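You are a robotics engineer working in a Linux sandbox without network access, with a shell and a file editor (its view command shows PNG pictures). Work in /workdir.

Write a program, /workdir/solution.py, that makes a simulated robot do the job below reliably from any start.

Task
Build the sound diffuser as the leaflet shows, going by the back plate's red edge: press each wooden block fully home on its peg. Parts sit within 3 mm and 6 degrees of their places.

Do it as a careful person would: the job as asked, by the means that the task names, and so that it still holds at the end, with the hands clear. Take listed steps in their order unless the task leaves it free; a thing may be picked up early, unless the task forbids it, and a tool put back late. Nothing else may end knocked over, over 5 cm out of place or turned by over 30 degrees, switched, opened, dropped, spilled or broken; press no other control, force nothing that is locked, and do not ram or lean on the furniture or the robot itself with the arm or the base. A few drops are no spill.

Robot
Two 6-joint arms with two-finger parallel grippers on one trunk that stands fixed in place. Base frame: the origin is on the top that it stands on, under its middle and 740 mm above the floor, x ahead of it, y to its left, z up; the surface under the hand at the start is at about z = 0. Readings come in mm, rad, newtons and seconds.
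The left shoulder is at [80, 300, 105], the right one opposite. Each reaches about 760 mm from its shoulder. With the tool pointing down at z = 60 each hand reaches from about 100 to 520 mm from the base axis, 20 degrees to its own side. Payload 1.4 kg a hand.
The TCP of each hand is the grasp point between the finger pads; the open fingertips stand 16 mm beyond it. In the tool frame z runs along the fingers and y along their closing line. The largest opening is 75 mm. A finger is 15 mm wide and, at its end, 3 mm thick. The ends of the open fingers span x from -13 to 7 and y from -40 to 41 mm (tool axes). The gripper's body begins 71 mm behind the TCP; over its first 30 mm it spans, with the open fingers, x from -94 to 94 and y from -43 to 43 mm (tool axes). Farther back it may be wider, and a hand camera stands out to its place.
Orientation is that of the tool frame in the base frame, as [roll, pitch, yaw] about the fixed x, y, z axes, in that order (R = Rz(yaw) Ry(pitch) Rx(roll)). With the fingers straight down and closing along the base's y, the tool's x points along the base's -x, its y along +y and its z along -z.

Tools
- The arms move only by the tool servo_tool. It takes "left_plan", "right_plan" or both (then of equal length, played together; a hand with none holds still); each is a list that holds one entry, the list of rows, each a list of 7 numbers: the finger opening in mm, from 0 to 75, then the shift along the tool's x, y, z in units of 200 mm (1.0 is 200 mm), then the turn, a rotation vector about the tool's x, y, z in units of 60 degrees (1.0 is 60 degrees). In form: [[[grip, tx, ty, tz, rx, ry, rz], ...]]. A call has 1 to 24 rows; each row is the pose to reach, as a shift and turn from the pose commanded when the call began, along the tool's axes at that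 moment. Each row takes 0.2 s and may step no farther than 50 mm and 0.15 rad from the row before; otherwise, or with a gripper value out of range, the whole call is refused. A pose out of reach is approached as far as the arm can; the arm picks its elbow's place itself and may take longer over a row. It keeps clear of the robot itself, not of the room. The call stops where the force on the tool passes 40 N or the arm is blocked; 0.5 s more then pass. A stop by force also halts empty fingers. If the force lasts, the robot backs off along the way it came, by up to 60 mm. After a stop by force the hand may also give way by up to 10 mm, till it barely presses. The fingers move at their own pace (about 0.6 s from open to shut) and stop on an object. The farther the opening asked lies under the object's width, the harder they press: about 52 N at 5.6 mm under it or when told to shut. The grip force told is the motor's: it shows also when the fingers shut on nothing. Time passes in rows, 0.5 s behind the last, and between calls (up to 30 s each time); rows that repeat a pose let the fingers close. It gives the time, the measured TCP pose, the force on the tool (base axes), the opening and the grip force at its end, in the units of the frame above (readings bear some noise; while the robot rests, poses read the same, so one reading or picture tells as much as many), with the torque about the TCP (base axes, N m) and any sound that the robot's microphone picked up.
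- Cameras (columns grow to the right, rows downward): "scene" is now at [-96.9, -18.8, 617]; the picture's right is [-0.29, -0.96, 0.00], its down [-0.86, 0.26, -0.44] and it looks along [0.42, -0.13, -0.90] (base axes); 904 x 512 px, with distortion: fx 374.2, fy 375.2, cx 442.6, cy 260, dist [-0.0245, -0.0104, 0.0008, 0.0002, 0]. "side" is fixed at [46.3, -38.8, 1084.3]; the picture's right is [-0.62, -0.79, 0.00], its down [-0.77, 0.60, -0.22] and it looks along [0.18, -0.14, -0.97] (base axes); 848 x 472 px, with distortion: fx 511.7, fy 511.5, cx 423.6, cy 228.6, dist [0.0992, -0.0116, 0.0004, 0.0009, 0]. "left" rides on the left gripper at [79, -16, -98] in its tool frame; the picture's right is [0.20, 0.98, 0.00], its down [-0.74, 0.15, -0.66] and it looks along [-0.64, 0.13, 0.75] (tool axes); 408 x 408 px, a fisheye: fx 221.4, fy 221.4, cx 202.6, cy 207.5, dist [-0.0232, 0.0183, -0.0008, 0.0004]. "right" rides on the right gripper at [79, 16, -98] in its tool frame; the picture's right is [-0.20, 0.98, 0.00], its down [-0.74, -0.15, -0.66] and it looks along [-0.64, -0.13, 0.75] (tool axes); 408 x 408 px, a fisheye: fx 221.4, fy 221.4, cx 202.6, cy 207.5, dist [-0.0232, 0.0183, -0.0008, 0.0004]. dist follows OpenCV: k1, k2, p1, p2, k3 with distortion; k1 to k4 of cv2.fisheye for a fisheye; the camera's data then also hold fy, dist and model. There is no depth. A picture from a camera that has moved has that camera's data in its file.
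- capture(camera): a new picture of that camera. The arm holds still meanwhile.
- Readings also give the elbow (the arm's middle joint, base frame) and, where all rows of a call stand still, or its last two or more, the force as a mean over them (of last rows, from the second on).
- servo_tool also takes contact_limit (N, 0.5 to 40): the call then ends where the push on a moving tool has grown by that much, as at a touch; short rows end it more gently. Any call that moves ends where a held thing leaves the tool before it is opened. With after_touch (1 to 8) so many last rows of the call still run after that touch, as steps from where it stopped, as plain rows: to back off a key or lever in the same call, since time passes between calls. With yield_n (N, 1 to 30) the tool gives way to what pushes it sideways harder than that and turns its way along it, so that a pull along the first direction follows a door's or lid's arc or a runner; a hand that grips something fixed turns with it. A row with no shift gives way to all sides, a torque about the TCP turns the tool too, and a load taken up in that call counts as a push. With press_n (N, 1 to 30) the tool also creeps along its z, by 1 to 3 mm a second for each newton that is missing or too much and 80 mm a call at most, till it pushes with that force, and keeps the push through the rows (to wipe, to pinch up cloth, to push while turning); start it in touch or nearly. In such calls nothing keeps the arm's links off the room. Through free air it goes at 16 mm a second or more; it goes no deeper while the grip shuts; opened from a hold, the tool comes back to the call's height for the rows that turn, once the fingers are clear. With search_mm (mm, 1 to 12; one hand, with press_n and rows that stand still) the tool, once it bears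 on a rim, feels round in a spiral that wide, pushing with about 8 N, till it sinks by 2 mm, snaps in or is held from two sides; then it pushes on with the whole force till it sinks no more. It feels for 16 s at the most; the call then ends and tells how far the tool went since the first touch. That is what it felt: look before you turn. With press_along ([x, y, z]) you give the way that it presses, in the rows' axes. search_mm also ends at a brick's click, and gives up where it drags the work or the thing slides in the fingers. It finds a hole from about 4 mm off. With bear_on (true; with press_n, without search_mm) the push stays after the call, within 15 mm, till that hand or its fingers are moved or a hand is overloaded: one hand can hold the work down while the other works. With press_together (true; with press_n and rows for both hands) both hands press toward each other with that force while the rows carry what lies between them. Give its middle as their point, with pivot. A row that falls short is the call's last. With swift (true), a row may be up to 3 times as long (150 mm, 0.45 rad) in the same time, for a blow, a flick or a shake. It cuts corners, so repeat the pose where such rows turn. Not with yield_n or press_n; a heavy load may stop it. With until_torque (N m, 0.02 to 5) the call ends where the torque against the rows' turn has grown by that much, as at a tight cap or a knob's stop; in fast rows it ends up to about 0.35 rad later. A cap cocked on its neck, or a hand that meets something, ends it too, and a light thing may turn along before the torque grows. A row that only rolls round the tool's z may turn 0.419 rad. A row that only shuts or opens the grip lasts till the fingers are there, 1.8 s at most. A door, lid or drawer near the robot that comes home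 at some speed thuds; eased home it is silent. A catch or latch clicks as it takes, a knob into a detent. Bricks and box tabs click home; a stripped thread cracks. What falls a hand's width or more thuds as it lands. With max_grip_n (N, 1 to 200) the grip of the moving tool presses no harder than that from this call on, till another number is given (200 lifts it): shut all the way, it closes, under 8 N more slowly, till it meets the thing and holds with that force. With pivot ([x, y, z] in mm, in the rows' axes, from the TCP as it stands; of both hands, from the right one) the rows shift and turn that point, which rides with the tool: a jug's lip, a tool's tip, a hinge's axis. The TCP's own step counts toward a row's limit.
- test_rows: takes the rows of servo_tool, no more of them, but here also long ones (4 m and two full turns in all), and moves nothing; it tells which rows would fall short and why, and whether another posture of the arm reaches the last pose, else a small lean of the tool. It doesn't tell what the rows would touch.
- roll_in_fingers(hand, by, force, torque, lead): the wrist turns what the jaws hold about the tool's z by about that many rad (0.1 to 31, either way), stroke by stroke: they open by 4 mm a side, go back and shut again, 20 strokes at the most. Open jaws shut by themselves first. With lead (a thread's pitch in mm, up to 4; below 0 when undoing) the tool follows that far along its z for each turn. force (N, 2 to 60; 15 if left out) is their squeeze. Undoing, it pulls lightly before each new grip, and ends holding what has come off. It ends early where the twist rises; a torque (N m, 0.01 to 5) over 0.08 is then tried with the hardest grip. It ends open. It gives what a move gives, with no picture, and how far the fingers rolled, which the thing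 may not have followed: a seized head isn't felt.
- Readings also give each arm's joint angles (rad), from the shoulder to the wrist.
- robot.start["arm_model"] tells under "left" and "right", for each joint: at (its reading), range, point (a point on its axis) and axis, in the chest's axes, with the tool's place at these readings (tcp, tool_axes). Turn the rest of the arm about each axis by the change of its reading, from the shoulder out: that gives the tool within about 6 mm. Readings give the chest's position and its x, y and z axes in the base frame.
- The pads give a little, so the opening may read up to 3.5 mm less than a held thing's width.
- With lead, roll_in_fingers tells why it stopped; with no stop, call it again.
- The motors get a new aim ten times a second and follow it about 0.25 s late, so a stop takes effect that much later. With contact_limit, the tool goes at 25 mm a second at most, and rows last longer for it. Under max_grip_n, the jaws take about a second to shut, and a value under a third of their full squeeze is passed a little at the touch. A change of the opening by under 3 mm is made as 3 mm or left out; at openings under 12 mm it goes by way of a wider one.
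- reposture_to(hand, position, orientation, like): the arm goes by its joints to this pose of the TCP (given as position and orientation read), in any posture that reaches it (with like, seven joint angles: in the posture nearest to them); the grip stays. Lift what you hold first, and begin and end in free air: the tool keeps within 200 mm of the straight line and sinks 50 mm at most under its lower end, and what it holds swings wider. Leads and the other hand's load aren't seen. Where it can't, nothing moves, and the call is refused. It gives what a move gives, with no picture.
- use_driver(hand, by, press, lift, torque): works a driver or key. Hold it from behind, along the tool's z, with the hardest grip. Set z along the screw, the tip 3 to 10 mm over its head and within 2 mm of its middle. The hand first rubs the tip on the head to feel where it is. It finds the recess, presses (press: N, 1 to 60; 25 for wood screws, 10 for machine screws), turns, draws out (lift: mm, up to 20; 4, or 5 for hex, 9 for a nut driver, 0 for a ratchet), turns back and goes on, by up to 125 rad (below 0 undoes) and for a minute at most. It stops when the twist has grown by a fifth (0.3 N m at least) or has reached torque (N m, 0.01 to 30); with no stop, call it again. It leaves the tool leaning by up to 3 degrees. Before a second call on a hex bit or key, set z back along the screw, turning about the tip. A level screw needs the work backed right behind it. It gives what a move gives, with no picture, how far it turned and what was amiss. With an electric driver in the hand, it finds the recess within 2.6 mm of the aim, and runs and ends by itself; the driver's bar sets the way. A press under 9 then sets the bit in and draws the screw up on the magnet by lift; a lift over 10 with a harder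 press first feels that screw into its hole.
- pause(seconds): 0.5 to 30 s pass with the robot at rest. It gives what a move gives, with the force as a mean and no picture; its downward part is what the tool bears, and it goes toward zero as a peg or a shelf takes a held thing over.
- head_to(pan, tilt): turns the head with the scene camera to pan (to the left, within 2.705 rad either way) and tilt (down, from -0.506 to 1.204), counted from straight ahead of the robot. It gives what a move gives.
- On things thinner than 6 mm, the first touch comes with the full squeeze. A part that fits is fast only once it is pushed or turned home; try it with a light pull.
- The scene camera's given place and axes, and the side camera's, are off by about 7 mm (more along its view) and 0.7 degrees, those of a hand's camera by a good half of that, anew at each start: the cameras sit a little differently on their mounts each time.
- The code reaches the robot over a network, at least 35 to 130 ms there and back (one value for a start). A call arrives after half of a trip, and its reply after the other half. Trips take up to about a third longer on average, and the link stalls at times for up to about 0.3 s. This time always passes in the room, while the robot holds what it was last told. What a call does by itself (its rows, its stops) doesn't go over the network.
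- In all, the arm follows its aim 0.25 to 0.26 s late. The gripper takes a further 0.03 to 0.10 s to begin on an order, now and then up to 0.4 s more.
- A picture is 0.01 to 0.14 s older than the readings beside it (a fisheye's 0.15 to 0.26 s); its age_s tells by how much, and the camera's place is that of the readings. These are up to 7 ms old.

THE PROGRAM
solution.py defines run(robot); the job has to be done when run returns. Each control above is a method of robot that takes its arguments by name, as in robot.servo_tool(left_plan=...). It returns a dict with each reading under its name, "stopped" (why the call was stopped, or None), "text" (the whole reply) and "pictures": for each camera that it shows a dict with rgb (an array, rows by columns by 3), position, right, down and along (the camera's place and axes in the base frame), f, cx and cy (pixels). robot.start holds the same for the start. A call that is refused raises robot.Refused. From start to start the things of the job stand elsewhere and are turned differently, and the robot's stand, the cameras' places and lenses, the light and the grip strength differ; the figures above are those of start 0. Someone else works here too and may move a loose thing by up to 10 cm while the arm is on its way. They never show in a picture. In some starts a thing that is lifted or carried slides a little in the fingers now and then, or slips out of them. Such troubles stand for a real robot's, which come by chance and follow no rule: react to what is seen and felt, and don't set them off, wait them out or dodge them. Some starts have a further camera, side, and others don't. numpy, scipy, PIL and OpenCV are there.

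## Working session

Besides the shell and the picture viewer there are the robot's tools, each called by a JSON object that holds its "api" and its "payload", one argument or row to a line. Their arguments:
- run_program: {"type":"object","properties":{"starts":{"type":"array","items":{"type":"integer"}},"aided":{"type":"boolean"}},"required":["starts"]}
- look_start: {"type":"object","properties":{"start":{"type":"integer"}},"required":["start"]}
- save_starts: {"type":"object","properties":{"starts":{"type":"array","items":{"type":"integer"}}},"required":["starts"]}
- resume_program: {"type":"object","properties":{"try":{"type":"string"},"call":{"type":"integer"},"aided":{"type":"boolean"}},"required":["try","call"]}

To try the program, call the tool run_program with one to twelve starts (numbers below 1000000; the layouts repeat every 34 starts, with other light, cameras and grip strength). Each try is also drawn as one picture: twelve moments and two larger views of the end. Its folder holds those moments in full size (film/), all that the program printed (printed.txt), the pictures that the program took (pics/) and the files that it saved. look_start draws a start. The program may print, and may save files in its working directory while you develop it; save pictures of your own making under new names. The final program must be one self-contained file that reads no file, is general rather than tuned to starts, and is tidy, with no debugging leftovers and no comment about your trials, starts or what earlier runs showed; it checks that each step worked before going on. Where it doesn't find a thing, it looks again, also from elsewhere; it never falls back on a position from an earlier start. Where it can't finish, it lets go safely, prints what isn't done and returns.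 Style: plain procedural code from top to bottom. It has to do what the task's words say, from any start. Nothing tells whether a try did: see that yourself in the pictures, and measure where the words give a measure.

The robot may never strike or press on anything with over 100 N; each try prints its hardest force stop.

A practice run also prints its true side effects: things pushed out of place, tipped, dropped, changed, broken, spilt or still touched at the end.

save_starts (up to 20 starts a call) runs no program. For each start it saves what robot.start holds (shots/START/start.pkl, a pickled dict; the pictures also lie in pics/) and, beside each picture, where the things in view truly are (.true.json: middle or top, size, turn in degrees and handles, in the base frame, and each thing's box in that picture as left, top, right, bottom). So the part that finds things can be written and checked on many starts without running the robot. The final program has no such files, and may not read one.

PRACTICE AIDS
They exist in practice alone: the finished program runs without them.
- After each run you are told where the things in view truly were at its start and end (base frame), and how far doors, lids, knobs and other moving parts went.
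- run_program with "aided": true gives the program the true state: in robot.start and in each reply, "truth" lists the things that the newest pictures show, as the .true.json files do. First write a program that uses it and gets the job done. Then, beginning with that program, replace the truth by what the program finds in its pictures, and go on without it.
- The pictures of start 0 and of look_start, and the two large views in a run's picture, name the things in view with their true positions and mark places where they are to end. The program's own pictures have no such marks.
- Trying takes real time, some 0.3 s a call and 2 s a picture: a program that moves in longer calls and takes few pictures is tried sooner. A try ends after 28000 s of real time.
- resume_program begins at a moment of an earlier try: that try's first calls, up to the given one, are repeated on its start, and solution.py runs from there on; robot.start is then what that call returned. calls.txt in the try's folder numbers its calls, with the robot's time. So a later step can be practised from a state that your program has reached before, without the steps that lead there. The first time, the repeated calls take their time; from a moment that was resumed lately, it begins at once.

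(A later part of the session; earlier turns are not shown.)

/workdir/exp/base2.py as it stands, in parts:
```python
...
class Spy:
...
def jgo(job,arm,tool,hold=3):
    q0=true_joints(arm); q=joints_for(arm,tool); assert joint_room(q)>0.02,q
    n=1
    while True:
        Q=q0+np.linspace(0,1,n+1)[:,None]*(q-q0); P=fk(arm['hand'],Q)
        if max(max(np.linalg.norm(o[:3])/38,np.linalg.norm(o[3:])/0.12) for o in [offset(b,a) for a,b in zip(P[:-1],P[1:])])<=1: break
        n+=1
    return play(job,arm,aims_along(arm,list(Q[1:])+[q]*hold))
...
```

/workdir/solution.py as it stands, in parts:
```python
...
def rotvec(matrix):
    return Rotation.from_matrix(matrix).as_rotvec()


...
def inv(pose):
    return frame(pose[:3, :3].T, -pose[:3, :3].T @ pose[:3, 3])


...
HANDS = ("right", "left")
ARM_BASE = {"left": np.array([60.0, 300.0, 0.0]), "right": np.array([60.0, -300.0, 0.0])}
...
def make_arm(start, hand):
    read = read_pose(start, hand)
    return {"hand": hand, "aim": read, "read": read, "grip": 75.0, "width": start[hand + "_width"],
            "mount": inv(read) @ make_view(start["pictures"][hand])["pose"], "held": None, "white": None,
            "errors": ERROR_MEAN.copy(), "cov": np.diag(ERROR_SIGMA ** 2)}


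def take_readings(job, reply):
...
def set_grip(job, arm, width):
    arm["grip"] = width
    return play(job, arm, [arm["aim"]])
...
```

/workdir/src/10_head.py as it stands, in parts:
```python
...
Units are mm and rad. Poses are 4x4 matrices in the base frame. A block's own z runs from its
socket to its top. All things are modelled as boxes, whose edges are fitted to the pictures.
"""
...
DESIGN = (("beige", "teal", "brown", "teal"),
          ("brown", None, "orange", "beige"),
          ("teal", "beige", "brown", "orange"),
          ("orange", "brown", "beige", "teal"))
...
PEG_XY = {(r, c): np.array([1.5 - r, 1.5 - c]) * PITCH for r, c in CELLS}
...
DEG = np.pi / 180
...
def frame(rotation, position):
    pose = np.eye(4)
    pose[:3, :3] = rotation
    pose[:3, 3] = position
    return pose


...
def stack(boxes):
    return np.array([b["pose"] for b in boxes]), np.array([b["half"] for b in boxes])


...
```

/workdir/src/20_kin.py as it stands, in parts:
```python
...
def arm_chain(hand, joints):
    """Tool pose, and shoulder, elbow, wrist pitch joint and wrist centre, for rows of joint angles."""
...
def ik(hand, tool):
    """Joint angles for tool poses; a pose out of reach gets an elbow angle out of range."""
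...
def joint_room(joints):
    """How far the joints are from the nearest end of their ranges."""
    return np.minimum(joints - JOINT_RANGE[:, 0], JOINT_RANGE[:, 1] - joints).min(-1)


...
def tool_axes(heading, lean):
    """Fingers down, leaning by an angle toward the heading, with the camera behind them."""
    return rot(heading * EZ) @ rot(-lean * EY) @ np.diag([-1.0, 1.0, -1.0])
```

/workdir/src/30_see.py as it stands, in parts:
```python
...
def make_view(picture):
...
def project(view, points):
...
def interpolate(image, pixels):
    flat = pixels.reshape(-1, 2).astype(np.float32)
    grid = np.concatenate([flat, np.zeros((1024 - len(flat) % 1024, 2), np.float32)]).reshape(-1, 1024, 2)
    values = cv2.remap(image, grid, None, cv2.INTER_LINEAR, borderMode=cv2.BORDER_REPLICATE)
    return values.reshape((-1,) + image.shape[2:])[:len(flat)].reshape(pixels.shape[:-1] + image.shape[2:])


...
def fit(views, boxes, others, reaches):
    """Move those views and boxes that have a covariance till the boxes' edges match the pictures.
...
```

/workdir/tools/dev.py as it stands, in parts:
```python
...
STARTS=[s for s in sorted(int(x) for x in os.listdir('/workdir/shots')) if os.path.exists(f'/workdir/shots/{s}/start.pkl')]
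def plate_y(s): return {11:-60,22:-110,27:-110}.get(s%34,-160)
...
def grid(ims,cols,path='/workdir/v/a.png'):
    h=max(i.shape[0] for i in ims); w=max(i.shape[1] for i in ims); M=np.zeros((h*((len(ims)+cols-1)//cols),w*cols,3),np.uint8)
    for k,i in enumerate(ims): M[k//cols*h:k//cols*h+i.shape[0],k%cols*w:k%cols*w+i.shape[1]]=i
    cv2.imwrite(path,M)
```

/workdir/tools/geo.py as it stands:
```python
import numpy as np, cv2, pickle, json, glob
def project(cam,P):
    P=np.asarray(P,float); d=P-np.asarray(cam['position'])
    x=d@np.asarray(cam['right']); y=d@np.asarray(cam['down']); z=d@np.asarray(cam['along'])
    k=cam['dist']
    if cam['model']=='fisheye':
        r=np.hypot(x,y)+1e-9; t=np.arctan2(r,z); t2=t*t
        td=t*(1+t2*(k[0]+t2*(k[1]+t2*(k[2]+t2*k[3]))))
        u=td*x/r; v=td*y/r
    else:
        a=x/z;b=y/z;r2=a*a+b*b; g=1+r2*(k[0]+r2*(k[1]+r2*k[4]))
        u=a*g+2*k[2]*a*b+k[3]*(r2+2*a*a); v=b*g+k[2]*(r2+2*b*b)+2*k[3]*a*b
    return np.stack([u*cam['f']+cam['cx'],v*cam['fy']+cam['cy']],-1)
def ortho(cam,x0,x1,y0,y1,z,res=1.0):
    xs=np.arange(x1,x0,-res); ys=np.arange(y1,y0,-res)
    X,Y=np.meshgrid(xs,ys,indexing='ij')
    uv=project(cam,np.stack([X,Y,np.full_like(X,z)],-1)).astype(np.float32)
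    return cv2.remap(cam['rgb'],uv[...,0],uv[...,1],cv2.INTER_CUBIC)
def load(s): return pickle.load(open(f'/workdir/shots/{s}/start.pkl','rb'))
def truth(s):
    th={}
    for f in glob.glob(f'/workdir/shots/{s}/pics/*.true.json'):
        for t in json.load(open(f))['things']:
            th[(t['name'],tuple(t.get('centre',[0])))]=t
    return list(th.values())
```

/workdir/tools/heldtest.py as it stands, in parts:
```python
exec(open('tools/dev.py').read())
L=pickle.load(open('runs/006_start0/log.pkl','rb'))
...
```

```bash
cd /workdir && head -92 runs/007_start0/printed.txt | sed 's/array//g; s/read-aim.*push/push/; s/real [0-9.]*//' | cut -c1-190
```

```text
 t 4.1 true [ 331.4 -257.3  184.1] push [-0.   0.6 -0.3 -0.9 -0.8  0.2] F [-2.2 -0.8 -0.2] w 75.0  
  look: miss [-3.5 -3.3 -3.   0.4 -1.5  1. ] sd [0.2 0.2 0.1 0.  0.1 0. ] support 0.89 
 t 7.4 true [ 396.5 -330.5   71.5] push [-0.4  0.6  0.5 -0.8  0.8 -0.5] F [-1.2  0.3  2. ] w 75.0  
  look: miss [-0.4 -1.6 -1.2  0.7 -0.1  0.1] sd [0.2 0.2 0.1 0.1 0.1 0. ] support 0.76 
at grasp t 8.9 true [ 397.5 -328.9   32.3] push [ 0.4  0.7  0.5 -0.6 -0.8  0.4] F [-0.3 -0.1  2. ] w 75.0  
[ 398.  -329.    33.5]
shut t 10.5 true [ 397.6 -328.3   31.8] push [ 0.2  0.7  0.4 -0.5 -0.6  0.4] F [ 0.8 -0.3  2.9] w 41.2  
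  look: miss [-0.3 -0.7 -0.5  0.1  0.1 -0.1] sd [0.2 0.2 0.1 0.1 0.1 0. ] support 0.78 ('held', ([0.7, 2.8, 6.1]), ([ 0.4, 10.7,  1.7]), '0.84')
 t 15.9 true [ 272.2 -138.9   72.8] push [-0.4  0.3  0.7 -0.7 -0.8  0.5] F [1.2 1.3 2. ] w 41.2  
  look: miss [-0.9 -1.  -0.6 -1.  -0.3  0.1] sd [0.1 0.1 0.1 0.  0.  0. ] support 0.82 ('held', ([1.1, 2.9, 5.2]), ([ 0.1, 10.9,  1.7]), '0.88')
hover foot-seat [-0.8 -2.  23.4 -0.8 -0.  -0.8] [([272.0, -139.0, 65.0], -180.0, 1, [52.0, 78.0])]
=== trial beige 0 0 0 bear
 t 20.7 true [ 274.5 -139.9   64.5] push [-0.4 -1.2 -1.1  0.6 -0.6 -0.5] F [-0.2  0.2 -3.1] w 41.2  
  look: miss [ 0.7  0.4  0.9  0.2 -0.4  0.1] sd [0.1 0.1 0.1 0.  0.  0. ] support 0.80 ('held', ([1. , 2.8, 5.5]), ([ 0.8, 10.7,  1.8]), '0.84')
a foot-seat [ 3.9  0.5 16.9 -0.4 -0.7 -0.2] [([276.0, -136.0, 60.0], -179.0, 1, [47.0, 73.0])]
 t 22.0 true [ 272.9 -139.9   63.6] push [-0.4 -1.   0.6 -0.7  0.9 -0.5] F [2.  3.  0.6] w 41.2  
  look: miss [ 0.  -0.3 -1.4 -0.2 -0.  -0.1] sd [0.1 0.1 0.1 0.  0.  0. ] support 0.81 ('held', ([1.2, 2.9, 5.5]), ([ 0.2, 11.1,  1.8]), '0.90')
a foot-seat [ 0.4 -0.8 13.4  0.4 -0.1 -0. ] [([273.0, -138.0, 57.0], -178.0, 1, [44.0, 70.0])]
 t 26.8 true [ 273.6 -139.7   60.7] push [-0.3 -1.  -1.4  1.  -0.7  0.2] F [-0.1  0.5 -2.4] w 41.2  
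  look: miss [ 0.3 -0.1  0.5  0.  -0.   0.1] sd [0.1 0.1 0.1 0.  0.  0. ] support 0.80 ('held', ([1.2, 2.9, 5.3]), ([ 0.4, 10.8,  1.9]), '0.89')
a foot-seat [ 1.1 -0.2 12.5 -0.  -0.5 -0.4] [([273.0, -137.0, 56.0], -179.0, 1, [43.0, 68.0])]
down t 28.9 true [ 272.5 -140.7   51. ] push [-0.3  1.1  0.5 -0.9  0.8 -0.4] F [-0.2  1.   5.8] w 41.2  
  look: miss [ 0.6  0.  -1.1  0.1  0.2  0. ] sd [0.1 0.1 0.1 0.  0.  0. ] support 0.81 ('held', ([1. , 2.9, 5.6]), ([ 1.1, 10.5,  1.8]), '0.90')
c foot-seat [ 0.7 -0.4  1.  -0.6 -0.7  0.2] [([273.0, -138.0, 44.0], -178.0, 1, [31.0, 57.0])]
bear 5 t 30.6 true [ 273.  -140.1   50.1] push [-0.2  1.9  1.4 -1.   0.4 -0.2] F [-1.2 -0.1  9.2] w 41.2  
    mean [-1.3, 0.08, 8.93] [-0.12, -0.06, -0.04] w 41.2
bear 10 t 32.2 true [ 272.9 -139.8   50.2] push [-0.4  2.7  2.2 -1.1  0.3 -0.3] F [-1.2  0.  14.2] w 41.2  
    mean [-0.81, -0.18, 13.61] [-0.13, -0.06, -0.07] w 41.2
  look: miss [ 0.2  0.  -0.2  0.   0.1 -0.1] sd [0.1 0.1 0.1 0.  0.  0. ] support 0.81 ('held', ([1.1, 2.6, 5.9]), ([ 1.2, 10.5,  1.8]), '0.90')
d foot-seat [ 0.7 -0.6  0.4 -0.7 -0.6  0.4] [([273.0, -138.0, 44.0], -178.0, 1, [31.0, 57.0])]
bear 20 t 33.9 true [ 273.1 -140.    47.9] push [-0.3  4.   3.9 -1.3 -0.3 -0.2] F [-1.2  0.4 22.8] w 41.2  
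    mean [-1.95, 0.74, 22.5] [-0.12, -0.26, -0.15] w 41.2
   TEXT ['heard: snap']
bear 30 t 35.5 true [ 270.7 -141.5   44.3] push [-0.3  5.3  5.1 -1.6 -0.8 -0.2] F [-0.5  1.7 30.2] w 41.2  
    mean [-1.03, 1.26, 29.16] [-0.15, -0.16, -0.04] w 41.2
bear 36 t 37.0 true [ 270.4 -141.5   43.9] push [-0.3  6.4  6.  -1.6 -1.1 -0.2] F [-1.9  1.4 35.2] w 41.2  
    mean [-1.44, 1.28, 34.67] [-0.01, -0.23, -0.1] w 41.2
bear 42 t 38.6 true [ 273.3 -139.7   47.9] push [0. 0. 0. 0. 0. 0.] F [-1.2  0.   5.5] w 41.2  stopped in row 5 (right hand): the force on the tool passed its limit at 40 N (the readings are
    mean [-1.43, 0.04, 39.09] [-0.12, -0.13, -0.06] w 41.2
   TEXT ['stops so far: 1, the hardest at 40 N', 'stopped in row 5 (right hand): the force on the tool passed its limit at 40 N (the readings are from after the stop); the commanded pose is 
  look: miss [-0.4  0.1  0.5  0.  -0.  -0.1] sd [0.1 0.1 0.1 0.  0.  0. ] support 0.81 ('held', ([1.2, 2.6, 5.7]), ([ 1.4, 10.4,  1.5]), '0.87')
d foot-seat [ 0.6 -0.7 -0.6 -1.  -0.7  0.6] [([273.0, -138.0, 43.0], -178.0, 0, [30.0, 55.0])]
bear 10 t 40.3 true [ 273.3 -140.2   49.2] push [-0.4  2.6  2.1 -1.   0.4 -0.2] F [-2.2  1.3 16.7] w 41.2  
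    mean [-1.71, 0.47, 15.83] [-0.23, -0.08, -0.03] w 41.2
   TEXT ['stops so far: 1, the hardest at 40 N']
  look: miss [-0.3  0.2 -0.3  0.1  0.  -0. ] sd [0.1 0.1 0.1 0.  0.  0. ] support 0.80 ('held', ([1.1, 2.7, 5.4]), ([1.7, 9.9, 1.5]), '0.87')
d foot-seat [ 0.7 -0.7 -0.4 -1.3 -1.2  0.6] [([273.0, -138.0, 43.0], -178.0, 0, [30.0, 55.0])]
bear 0 t 42.0 true [ 273.1 -140.    48.8] push [-0.3  0.8  0.5 -0.7  0.8 -0.1] F [-1.9 -0.8  7. ] w 41.2  
    mean [-2.01, 0.1, 8.12] [-0.17, -0.11, -0.03] w 41.2
   TEXT ['stops so far: 1, the hardest at 40 N']
bear -4 t 43.6 true [ 273.2 -140.1   48.6] push [-0.2  0.1 -0.2 -0.6  1.  -0. ] F [-1.2  1.   3.7] w 41.2  
    mean [-1.78, 0.34, 4.0] [-0.18, -0.09, 0.0] w 41.2
   TEXT ['stops so far: 1, the hardest at 40 N']
bear -8 t 45.1 true [ 273.3 -140.2   48.5] push [-0.2 -0.6 -0.8 -0.5  1.2 -0. ] F [-2.3 -0.5  0.3] w 41.2  
    mean [-2.2, -0.52, -0.39] [-0.17, -0.11, -0.03] w 41.2
   TEXT ['stops so far: 1, the hardest at 40 N']
  look: miss [-0.3  0.2 -0.2 -0.  -0.1  0.1] sd [0.1 0.1 0.1 0.  0.  0. ] support 0.82 ('held', ([1.4, 2.9, 5.2]), ([ 0.8, 10.3,  1.6]), '0.89')
d foot-seat [ 0.2 -0.4 -0.3 -0.4 -0.8  0.7] [([273.0, -138.0, 43.0], -178.0, 0, [30.0, 55.0])]
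bear -12 t 46.9 true [ 273.2 -140.1   48.5] push [-0.2 -1.3 -1.5 -0.4  1.4 -0.1] F [-2.3 -0.2 -4.8] w 41.2  
    mean [-2.74, -0.74, -4.1] [-0.09, -0.14, -0.05] w 41.2
   TEXT ['stops so far: 1, the hardest at 40 N']
bear -18 t 48.4 true [ 272.9 -139.4   48.9] push [-0.3 -2.3 -2.4 -0.3  1.7 -0.2] F [-1.8 -0.4 -6.9] w 41.2  
    mean [-1.48, -1.3, -6.98] [-0.03, -0.03, -0.06] w 41.2
   TEXT ['stops so far: 1, the hardest at 40 N']
bear -25 t 50.0 true [ 272.5 -139.2   52.2] push [-0.2 -3.4 -2.8 -1.   1.8 -0. ] F [ 0.2 -0.1 -9.7] w 41.2  
    mean [-0.72, -0.57, -8.96] [-0.01, 0.1, -0.12] w 41.2
   TEXT ['stops so far: 1, the hardest at 40 N']
  look: miss [-0.   0.  -4.5 -0.4 -0.4  0. ] sd [0.1 0.1 0.1 0.  0.1 0. ] support 0.70 ('held', ([1.2, 2.7, 5.4]), ([ 1.6, 10.1,  1.7]), '0.87')
d foot-seat [ 0.  -0.3 -0.1 -1.4 -1.   0.6] [([272.0, -137.0, 47.0], -178.0, 1, [34.0, 59.0])]
 t 51.3 true [ 262.3 -142.    57.3] push [-0.4 -2.8 -2.6  1.1  0.6 -0.2] F [ 0.4  0.3 -8.9] w 41.2  
  look: miss [-0.2  0.5  4.   0.2  0.3 -0.1] sd [0.1 0.3 0.2 0.  0.1 0. ] support 0.37 ('held', ([0.9, 2.6, 5.6]), ([ 1.2, 10.5,  1.4]), '0.88')
e foot-seat [-10.3  -2.2  11.1   0.4   3.7   0.8] [([261.0, -139.0, 55.0], -178.0, 4, [40.0, 69.0])]
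=== trial beige 3.5 0 0 search
 t 56.1 true [ 272.1 -138.9   60. ] push [-0.4 -2.3 -2.7  1.2 -2.7 -0.5] F [-1.3  1.6 -8. ] w 41.2  
  look: miss [-0.9 -1.5 -8.2  0.9 -0.9 -0.3] sd [0.1 0.2 0.2 0.  0.1 0. ] support 0.36 ('held', ([2.3, 3.3, 4.3]), ([ 0.7, 10.8,  1.4]), '0.91')
a foot-seat [1.2 2.5 4.7 1.7 0.4 0.3] [([271.0, -138.0, 55.0], -179.0, 2, [42.0, 68.0])]
 t 60.9 true [ 275.4 -141.2   57.6] push [-0.2 -2.6 -2.5 -0.5 -1.4  0.4] F [-0.5 -0.1 -8.5] w 41.2  
  look: miss [-1.5  3.  -7.4  1.2 -1.  -0.5] sd [0.1 0.2 0.1 0.  0.1 0. ] support 0.32 ('held', ([4.8, 2.1, 3. ]), ([ 0.3, 11. ,  1.5]), '0.88')
a foot-seat [-0.3  1.1  4.1  1.4 -0.  -0.7] [([271.0, -141.0, 59.0], -179.0, 2, [46.0, 73.0])]
 t 65.7 true [ 279.7 -140.7   55.9] push [-0.2 -2.7 -2.4 -0.3 -1.3  0.4] F [ 0.8  1.3 -7.2] w 41.2  
  look: miss [-1.7 -0.5 -5.5 -0.9  1.2  1. ] sd [0.2 0.2 0.2 0.1 0.1 0. ] support 0.28 ('held', ([5.4, 2.2, 2.5]), ([ 0.9, 11.1,  1.8]), '0.87')
a foot-seat [-0.7 -2.6  1.3 -2.   1.8  0.4] [([274.0, -144.0, 63.0], -179.0, 3, [49.0, 78.0])]
search t 84.8 true [ 283.3 -134.    31.6] push [-3.1 -0.7 -8.7  9.6  3.5 -2.5] F [-0.9 -7.1  3.1] w 41.4  
   TEXT ['the right tool went since the first touch: [0.7, 0.3, -3.2]', 'stops so far: 1, the hardest at 40 N']
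  look: miss [-1.6 -7.1 19.   0.5  2.9  0.6] sd [0.1 0.1 0.2 0.  0.1 0. ] support 0.57 ('held', ([5.8, 2.5, 1. ]), ([-0.7, 13.4,  1.6]), '0.84')
s foot-seat [-4.2  1.1  0.9 -0.4 -1.3  0.7] [([284.0, -138.0, 48.0], -180.0, 3, [34.0, 61.0])]
repost t 85.8 true [ 266.5 -137.7   58.5] push [-0.1 -1.7 -2.3  1.4 -0.3 -0.1] F [-0.7  0.  -8.5] w 41.4  
 t 87.0 true [ 272.5 -139.4   65.2] push [-0.5 -1.8 -2.1  0.1 -0.  -0.9] F [-0.3 -0.1 -7.7] w 41.4  
  look: miss [-0.8 -2.4 -1.9 -0.5  1.9  0.8] sd [0.1 0.4 0.3 0.1 0.1 0. ] support 0.26 ('held', ([1.7, 0.7, 3.6]), ([-0.5, 14. ,  2. ]), '0.87')
e foot-seat [-7.6 -3.   9.6 -0.3  3.8  0.4] [([281.0, -142.0, 66.0], 180.0, 1, [53.0, 79.0])]
=== trial beige 0 3.5 0 search
 t 91.7 true [ 273.2 -133.9   61.9] push [ 0.2 -2.  -1.9 -1.4 -2.  -0.7] F [ 1.5 -0.3 -7.6] w 41.4  
```

```bash
cd /workdir && python - <<'E'
exec(open('tools/dev.py').read())
L=pickle.load(open('runs/007_start0/log.pkl','rb'))
for e in L:
    if e.get('stopped'): print(e['stopped']); print([k for k in e if not k.startswith(('left','right'))])
    if 'heard' in e: print(repr(e['heard']))
print(set(t['name'] for s in STARTS for t in truth(s)))
for c,(x,y) in PEG_XY.items():
    if DESIGN[c[0]][c[1]]=='brown':
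      for y0 in (-160,-60):
        p=np.array([295+x,y0+y]); h=np.arctan2(p[1]+300,p[0]-60)
        print(c,y0,'r %.0f az %.0f'%(np.hypot(p[0]-60,p[1]+300),h/DEG),[[max([z for z in range(100,400,5) if joint_room(ik('right',frame(tool_axes(hd*DEG,l*DEG),np.r_[p,z])))>0.05] or [0]) for l in (10,20,30,40)] for hd in (0,90)])
ims=[np.asarray(load(s)['pictures']['scene']['rgb'])[...,::-1] for s in (1,11,22,7)]
grid(ims,2)
E
```

```text
'snap'
stopped in row 5 (right hand): the force on the tool passed its limit at 40 N (the readings are from after the stop); the commanded pose is now the measured one
['stopped', 'text', 't', 'chest position', 'chest axes', 'head pan, tilt', 'stops so far', 'stopped in row 5 (right hand)', 'truth', 'pictures', 'call', 'kw', 'tag', 'real', 'aim']
{'diffuser leaflet', 'diffuser back plate', 'teal diffuser block', 'brown diffuser block', 'beige diffuser block', 'orange diffuser block', 'orange t-shirt'}
(0, 2) -160 r 325 az 21 [[195, 240, 285, 330], [170, 185, 195, 205]]
(0, 2) -60 r 373 az 36 [[170, 215, 260, 300], [165, 195, 225, 255]]
(1, 0) -160 r 331 az 39 [[185, 225, 260, 300], [180, 210, 240, 265]]
(1, 0) -60 r 401 az 50 [[150, 185, 225, 260], [155, 200, 240, 285]]
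(2, 2) -160 r 243 az 29 [[200, 235, 270, 305], [185, 195, 210, 215]]
(2, 2) -60 r 304 az 46 [[190, 220, 250, 280], [190, 220, 255, 285]]
(3, 1) -160 r 233 az 44 [[190, 215, 240, 265], [190, 215, 240, 260]]
(3, 1) -60 r 311 az 57 [[180, 205, 225, 245], [190, 230, 270, 315]]
```

View /workdir/v/a.png

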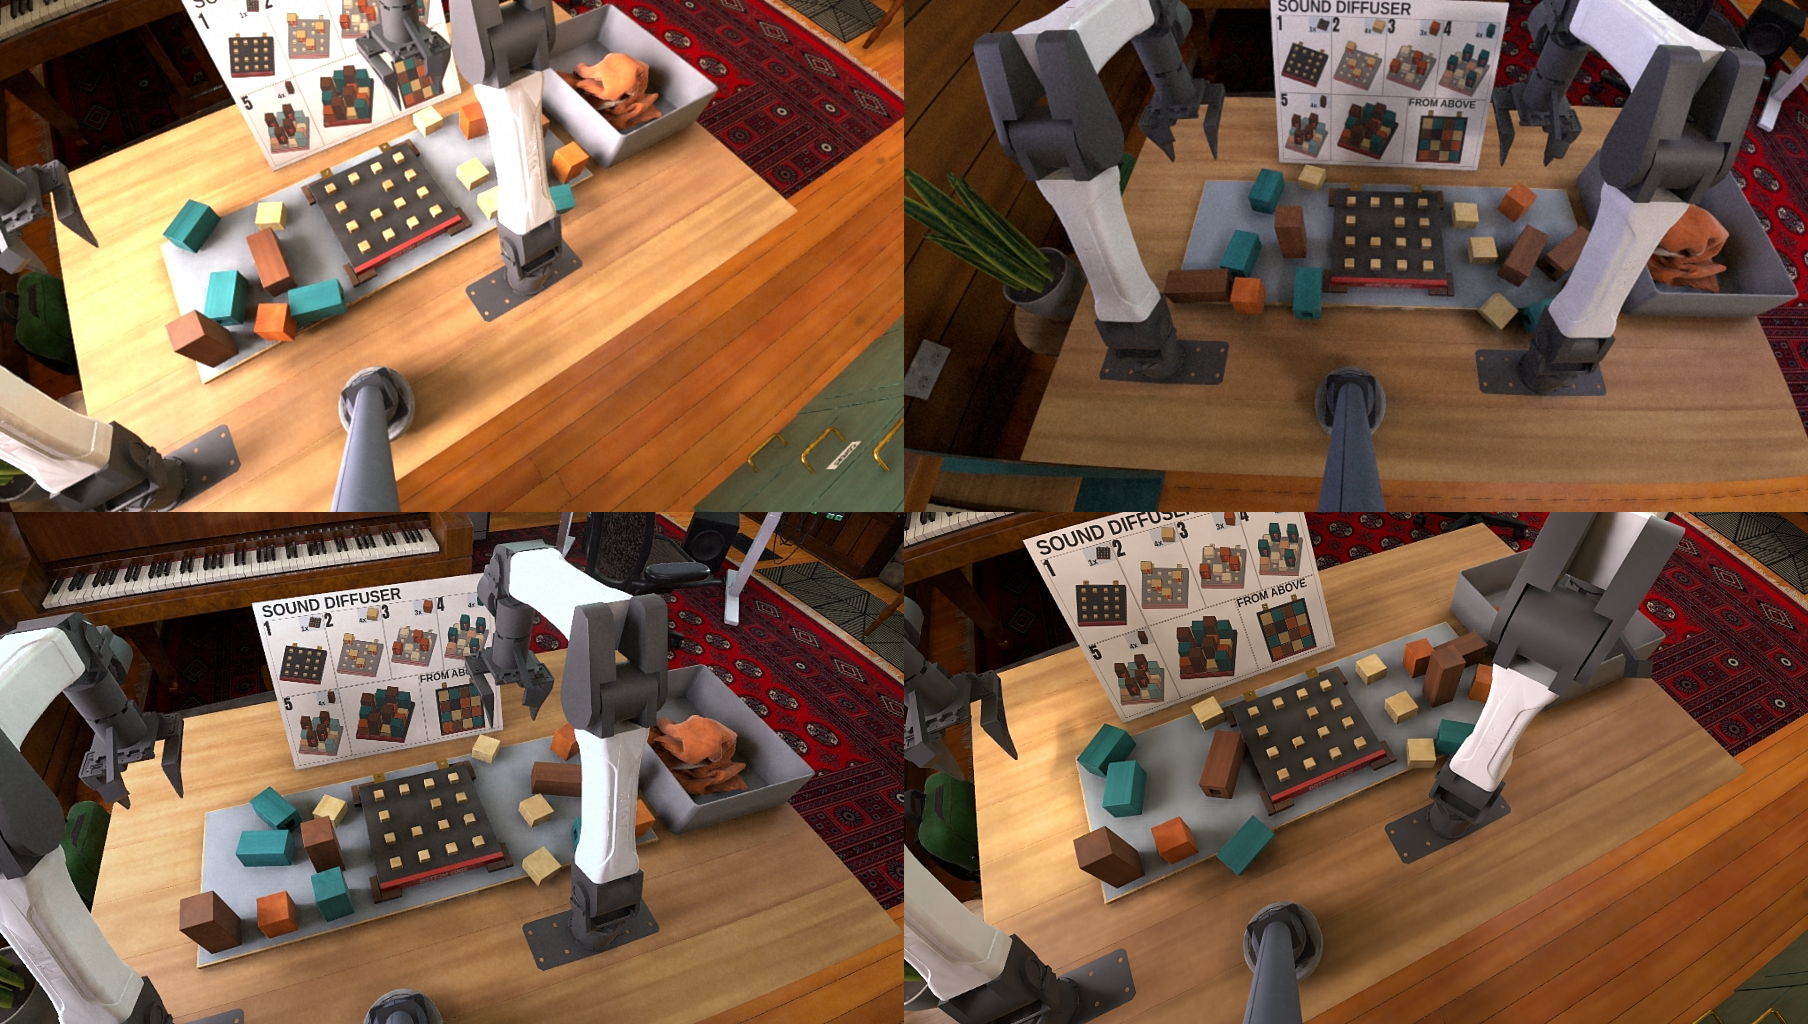

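```bash
cd /workdir && python - <<'E'
exec(open('tools/dev.py').read())
for s in STARTS:
    for t in truth(s):
        if 'leaflet' in t['name'] or 'plate' in t['name']: print(s,plate_y(s),t['name'][9:13],t['centre'],t['size'],t['yaw'],t['tilt'],t['foot_top_z'],end=' | ')
print()
L=pickle.load(open('runs/004_start0/log.pkl','rb')); F=pickle.load(open('/tmp/fit.pkl','rb')) if os.path.exists('/tmp/fit.pkl') else None
ims=[]
for i,M in F[:12:2]:
    v=make_view(L[i]['pictures']['right']); v['pose']=M
    x,y=np.meshgrid(np.arange(140,-140,-0.5),np.arange(140,-140,-0.5),indexing='ij')
    im=interpolate(v['rgb'],project(v,np.stack([x+295,y-160,np.full_like(x,24)],-1)))[...,::-1]
    im=np.clip(255*(im/255)**0.7,0,255).astype(np.uint8).copy()
    for k in range(0,560,40): im[k,::4]=(0,255,255); im[::4,k]=(0,255,255)
    ims.append(im)
grid(ims,3)
E
```

```text
1 -160 leaf [577.0, -228.0, 133.0] [420.0, 193.0, 265.0] -91.0 0 [0.0, 265.0] | 3 -160 leaf [553.0, -226.0, 133.0] [420.0, 193.0, 265.0] -88.0 0 [0.0, 265.0] | 6 -160 back [306.0, -160.0, 27.0] [200.0, 222.0, 29.0] -90.0 0 [12.0, 41.0] | 9 -160 leaf [561.0, -220.0, 133.0] [420.0, 193.0, 265.0] -85.0 0 [0.0, 265.0] | 11 -60 back [306.0, -60.0, 27.0] [200.0, 222.0, 29.0] -90.0 0 [12.0, 41.0] | 13 -160 back [306.0, -160.0, 27.0] [200.0, 222.0, 29.0] -90.0 0 [12.0, 41.0] | 21 -160 leaf [565.0, -188.0, 133.0] [420.0, 193.0, 265.0] -90.0 0 [0.0, 265.0] | 22 -110 back [306.0, -110.0, 27.0] [200.0, 222.0, 29.0] -90.0 0 [12.0, 41.0] | 23 -160 back [306.0, -160.0, 27.0] [200.0, 222.0, 29.0] -90.0 0 [12.0, 41.0] | 24 -160 back [306.0, -160.0, 27.0] [200.0, 222.0, 29.0] -90.0 0 [12.0, 41.0] | 27 -110 back [306.0, -110.0, 27.0] [200.0, 222.0, 29.0] -90.0 0 [12.0, 41.0] | 28 -160 back [306.0, -160.0, 27.0] [200.0, 222.0, 29.0] -90.0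 0 [12.0, 41.0] | 31 -160 back [306.0, -160.0, 27.0] [200.0, 222.0, 29.0] -90.0 0 [12.0, 41.0] | 32 -160 back [306.0, -160.0, 27.0] [200.0, 222.0, 29.0] -90.0 0 [12.0, 41.0] | 33 -160 back [306.0, -160.0, 27.0] [200.0, 222.0, 29.0] -90.0 0 [12.0, 41.0] | 
```

View /workdir/v/a.png

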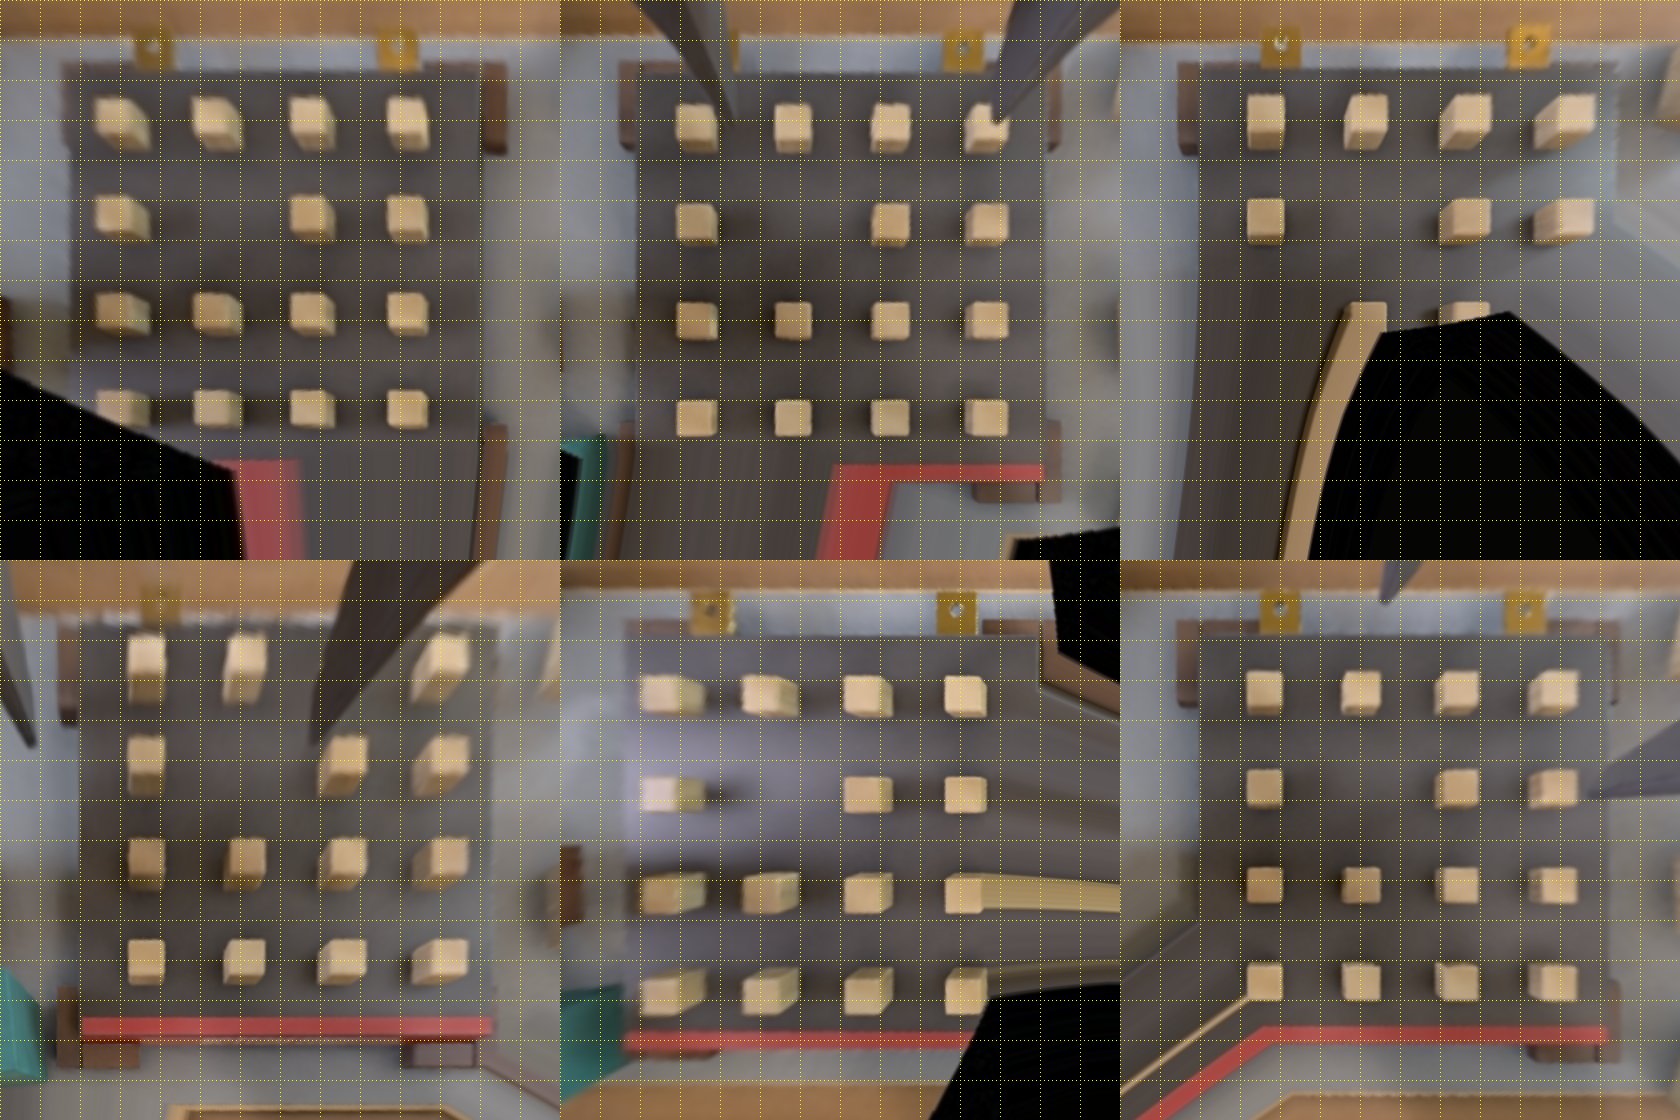

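```bash
cd /workdir && cat > exp/e5.py <<'E'
def run(robot):
    robot=Spy(robot); job={'robot':robot,'arms':{h:make_arm(robot.start,h) for h in HANDS}}; robot.job=job
    take_readings(job,robot.start); arm=job['arms']['right']; out=[]
    rng=np.random.default_rng(1)
    try:
        jgo(job,arm,frame(tool_axes(0,20*DEG),[220,-480,190]),0)
        jgo(job,arm,frame(tool_axes(20*DEG,20*DEG),[280,-230,190])); set_grip(job,arm,60)
        t0=time.time()
        while len(out)<900 and time.time()-t0<420:
            if rng.random()<0.8:
                a=rng.uniform(-70,100)*DEG; r=rng.uniform(60,240); p=np.r_[ARM_BASE['right'][:2]+r*np.array([np.cos(a),np.sin(a)]),rng.uniform(25,230)]
            else: p=np.array([rng.uniform(40,170),rng.uniform(-150,40),rng.uniform(25,230)])
            P=frame(tool_axes(rng.uniform(-180,180)*DEG,rng.uniform(-45,60)*DEG),p); q=ik('right',P)
            if joint_room(q)<0.02: continue
            s=inv(arm['aim'])@P
            row=[60.]+(s[:3,3]/200).tolist()+(rotvec(s[:3,:3])/(60*DEG)).tolist()
            try: r=robot.r.test_rows(right_plan=[[row]]); out.append((P,q,r['text']))
            except Exception as e: print(e); break
        for o in out[:6]: print(o[0][:3,3],o[2][:600])
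    finally: pickle.dump(out,open('probe.pkl','wb'))
E
cat src/*.py exp/base2.py exp/e5.py > solution.py
```

```text
(no output)
```

{"api": "run_program", "payload": {
  "starts": [0]
}}

```text
start 0: the program ran to its end; ended at 41 s after 903 calls; force stops 0; side effects: none; picture: runs/008_start0/film.png
truly, at the start (base frame, mm): orange diffuser block middle [363.0, -438.0, 37.0], turned -61.0 degrees; brown diffuser block middle [269.0, 8.0, 62.0], turned -87.0 degrees; beige diffuser block middle [269.0, -329.0, 25.0], turned -88.0 degrees; teal diffuser block middle [192.0, -1.0, 33.0], turned -88.0 degrees; teal diffuser block middle [258.0, 75.0, 33.0], turned -94.0 degrees; beige diffuser block middle [171.0, -331.0, 25.0], turned -20.0 degrees; brown diffuser block middle [270.0, -407.0, 62.0], turned -94.0 degrees; orange diffuser block middle [175.0, 73.0, 37.0], turned -107.0 degrees; brown diffuser block middle [290.0, -474.0, 33.0], turned 62.0 degrees; orange diffuser block middle [193.0, -487.0, 37.0], turned -89.0 degrees; beige diffuser block middle [428.0, 27.0, 25.0], turned 36.0 degrees; beige diffuser block middle [398.0, -329.0, 25.0], turned 166.0 degrees; teal diffuser block middle [385.0, 120.0, 33.0], turned -123.0 degrees; brown diffuser block middle [195.0, 169.0, 62.0], turned -88.0 degrees; teal diffuser block middle [193.0, -409.0, 50.0], turned -91.0 degrees; orange t-shirt middle [306.0, -685.0, 36.0], its own corners (two of the hem, then the upper outer ends) [[310.0, -764.0, 5.0], [302.0, -692.0, 5.0], [404.0, -636.0, 5.0], [229.0, -740.0, 5.0]], the middle of its top edge [329.0, -601.0, 9.0], 20% lying open
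truly, at the end (base frame, mm): orange diffuser block middle [363.0, -438.0, 37.0], turned -61.0 degrees; brown diffuser block middle [269.0, 8.0, 62.0], turned -87.0 degrees; beige diffuser block middle [269.0, -329.0, 25.0], turned -88.0 degrees; teal diffuser block middle [192.0, -1.0, 33.0], turned -88.0 degrees; teal diffuser block middle [258.0, 75.0, 33.0], turned -94.0 degrees; beige diffuser block middle [171.0, -331.0, 25.0], turned -20.0 degrees; brown diffuser block middle [270.0, -407.0, 62.0], turned -94.0 degrees; orange diffuser block middle [175.0, 73.0, 37.0], turned -107.0 degrees; brown diffuser block middle [290.0, -474.0, 33.0], turned 62.0 degrees; orange diffuser block middle [193.0, -487.0, 37.0], turned -89.0 degrees; beige diffuser block middle [428.0, 27.0, 25.0], turned 36.0 degrees; beige diffuser block middle [398.0, -329.0, 25.0], turned 166.0 degrees; teal diffuser block middle [385.0, 120.0, 33.0], turned -123.0 degrees; brown diffuser block middle [195.0, 169.0, 62.0], turned -88.0 degrees; teal diffuser block middle [193.0, -409.0, 50.0], turned -91.0 degrees; diffuser back plate middle [306.0, -160.0, 27.0], turned -90.0 degrees
[ 93.2 -45.6  30.6] every row is in reach
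[ 236.2 -383.7   82.5] right hand would fall short: row 1 (row 1: the arm would meet the robot's body; short by 84.0 mm and 0.349 rad; no clear posture reaches the last pose from here; it does with the tool turned by [-0.279, 0.017, -0.436] rad about the base axes)
[ 194.2 -251.5   37.8] right hand would fall short: row 1 (row 1: the arm would meet the robot's body; short by 84.0 mm and 0.332 rad; no clear posture reaches the last pose from here; it does with the tool turned by [-0.052, 0.227, 0.122] rad about the base axes)
[ 250.2 -391.9  129.4] every row is in reach
[ 95. -38.  30.] every row is in reach
[ 161.1 -383.8   26.2] every row is in reach
```

```bash
cd /workdir && python - <<'E'
exec(open('tools/dev.py').read())
import re,collections
out=pickle.load(open('runs/008_start0/probe.pkl','rb'))
print(collections.Counter(re.sub(r'[-\d.]+','#',o[2])[:110] for o in out).most_common(8))
P=np.array([o[0] for o in out]); Q=np.array([o[1] for o in out]); bad=np.array(['short' in o[2] for o in out])
other=np.array(['reaches the last pose' in o[2] and 'no clear' not in o[2] for o in out])
print(bad.mean(),other.sum())
tool,(sh,el,pi,wr)=arm_chain('right',Q)
def seg(p,a,b):
    d=b-a; t=np.clip(((p-a)*d).sum(-1)/(d*d).sum(-1),0,1); return np.linalg.norm(p-a-t[...,None]*d,axis=-1)
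def T(p): return tool[:,:3,:3]@np.array(p,float)+tool[:,:3,3]
parts={'tip':[T((0,s*31,12)) for s in(1,-1)],'cam':[T((79,16,-98))],'body':[T((x,s*45,-75)) for x in (0,-88) for s in (1,-1)],'motor':[T((-44,0,-110)),wr]}
base0=np.array([60,-300,0.]); base1=np.array([60,-300,105.])
F={}
for n,ps in parts.items():
    F[n+'-upper']=np.min([seg(p,sh,el) for p in ps],0); F[n+'-base']=np.min([seg(p,base0,base1) for p in ps],0); F[n+'-pole']=np.min([np.hypot(p[:,0],p[:,1]) for p in ps],0)
    F[n+'-fore']=np.min([seg(p,el,pi) for p in ps],0)
for k,f in F.items(): print(k,'ok min',np.sort(f[~bad])[:6].round(),'bad share below',[(t,int((f<t).sum()),round(bad[f<t].mean(),2)) for t in (50,60,70,80,90,100) if (f<t).any()])
pickle.dump((F,bad,Q,P),open('/tmp/F.pkl','wb'))
E
```

```text
[('every row is in reach', 650), ("right hand would fall short: row # (row #: the arm would meet the robot's body; short by # mm and # rad; no cl", 206), ('right hand would fall short: row # (row #: joint # at its end (# is at the shoulder); short by # mm and # rad;', 32), ("right hand would fall short: row # (row #: the arm would meet the robot's body; short by # mm and # rad; anoth", 11), ('right hand would fall short: row # (row #: joint #, # at its end (# is at the shoulder); short by # mm and # r', 1)]
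0.2777777777777778 36
tip-upper ok min [69. 69. 70. 70. 70. 71.] bad share below [(50, 11, np.float64(1.0)), (60, 29, np.float64(1.0)), (70, 41, np.float64(0.9)), (80, 70, np.float64(0.71)), (90, 103, np.float64(0.6)), (100, 132, np.float64(0.58))]
tip-base ok min [72. 75. 76. 77. 77. 77.] bad share below [(50, 19, np.float64(1.0)), (60, 28, np.float64(1.0)), (70, 52, np.float64(1.0)), (80, 76, np.float64(0.88)), (90, 103, np.float64(0.79)), (100, 128, np.float64(0.71))]
tip-pole ok min [23. 33. 44. 44. 50. 52.] bad share below [(50, 12, np.float64(0.67)), (60, 20, np.float64(0.6)), (70, 32, np.float64(0.53)), (80, 52, np.float64(0.38)), (90, 74, np.float64(0.41)), (100, 93, np.float64(0.37))]
tip-fore ok min [225. 231. 232. 234. 234. 235.] bad share below []
cam-upper ok min [53. 57. 59. 60. 60. 61.] bad share below [(50, 42, np.float64(1.0)), (60, 64, np.float64(0.94)), (70, 108, np.float64(0.75)), (80, 157, np.float64(0.64)), (90, 197, np.float64(0.57)), (100, 244, np.float64(0.52))]
cam-base ok min [75. 76. 77. 78. 79. 79.] bad share below [(50, 21, np.float64(1.0)), (60, 35, np.float64(1.0)), (70, 47, np.float64(1.0)), (80, 69, np.float64(0.9)), (90, 90, np.float64(0.83)), (100, 129, np.float64(0.69))]
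cam-pole ok min [22. 24. 28. 29. 39. 40.] bad share below [(50, 19, np.float64(0.42)), (60, 27, np.float64(0.48)), (70, 31, np.float64(0.45)), (80, 37, np.float64(0.41)), (90, 43, np.float64(0.37)), (100, 54, np.float64(0.33))]
cam-fore ok min [117. 118. 118. 119. 121. 122.] bad share below []
body-upper ok min [58. 59. 61. 61. 63. 63.] bad share below [(50, 55, np.float64(1.0)), (60, 84, np.float64(0.98)), (70, 114, np.float64(0.91)), (80, 149, np.float64(0.82)), (90, 193, np.float64(0.74)), (100, 240, np.float64(0.68))]
body-base ok min [66. 71. 75. 75. 77. 82.] bad share below [(50, 37, np.float64(1.0)), (60, 53, np.float64(1.0)), (70, 78, np.float64(0.99)), (80, 100, np.float64(0.95)), (90, 125, np.float64(0.89)), (100, 158, np.float64(0.8))]
body-pole ok min [14. 14. 15. 20. 21. 21.] bad share below [(50, 47, np.float64(0.47)), (60, 69, np.float64(0.48)), (70, 92, np.float64(0.41)), (80, 113, np.float64(0.38)), (90, 140, np.float64(0.34)), (100, 164, np.float64(0.34))]
body-fore ok min [131. 135. 135. 136. 136. 136.] bad share below []
motor-upper ok min [ 90. 109. 110. 111. 117. 119.] bad share below [(50, 10, np.float64(1.0)), (60, 13, np.float64(1.0)), (70, 17, np.float64(1.0)), (80, 24, np.float64(1.0)), (90, 35, np.float64(1.0)), (100, 55, np.float64(0.98))]
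motor-base ok min [109. 128. 128. 131. 133. 136.] bad share below [(50, 6, np.float64(1.0)), (60, 10, np.float64(1.0)), (70, 12, np.float64(1.0)), (80, 16, np.float64(1.0)), (90, 18, np.float64(1.0)), (100, 27, np.float64(1.0))]
motor-pole ok min [36. 42. 46. 52. 56. 56.] bad share below [(50, 15, np.float64(0.8)), (60, 20, np.float64(0.65)), (70, 25, np.float64(0.64)), (80, 33, np.float64(0.58)), (90, 50, np.float64(0.54)), (100, 64, np.float64(0.48))]
motor-fore ok min [73. 73. 73. 73. 73. 73.] bad share below [(80, 900, np.float64(0.28)), (90, 900, np.float64(0.28)), (100, 900, np.float64(0.28))]
```

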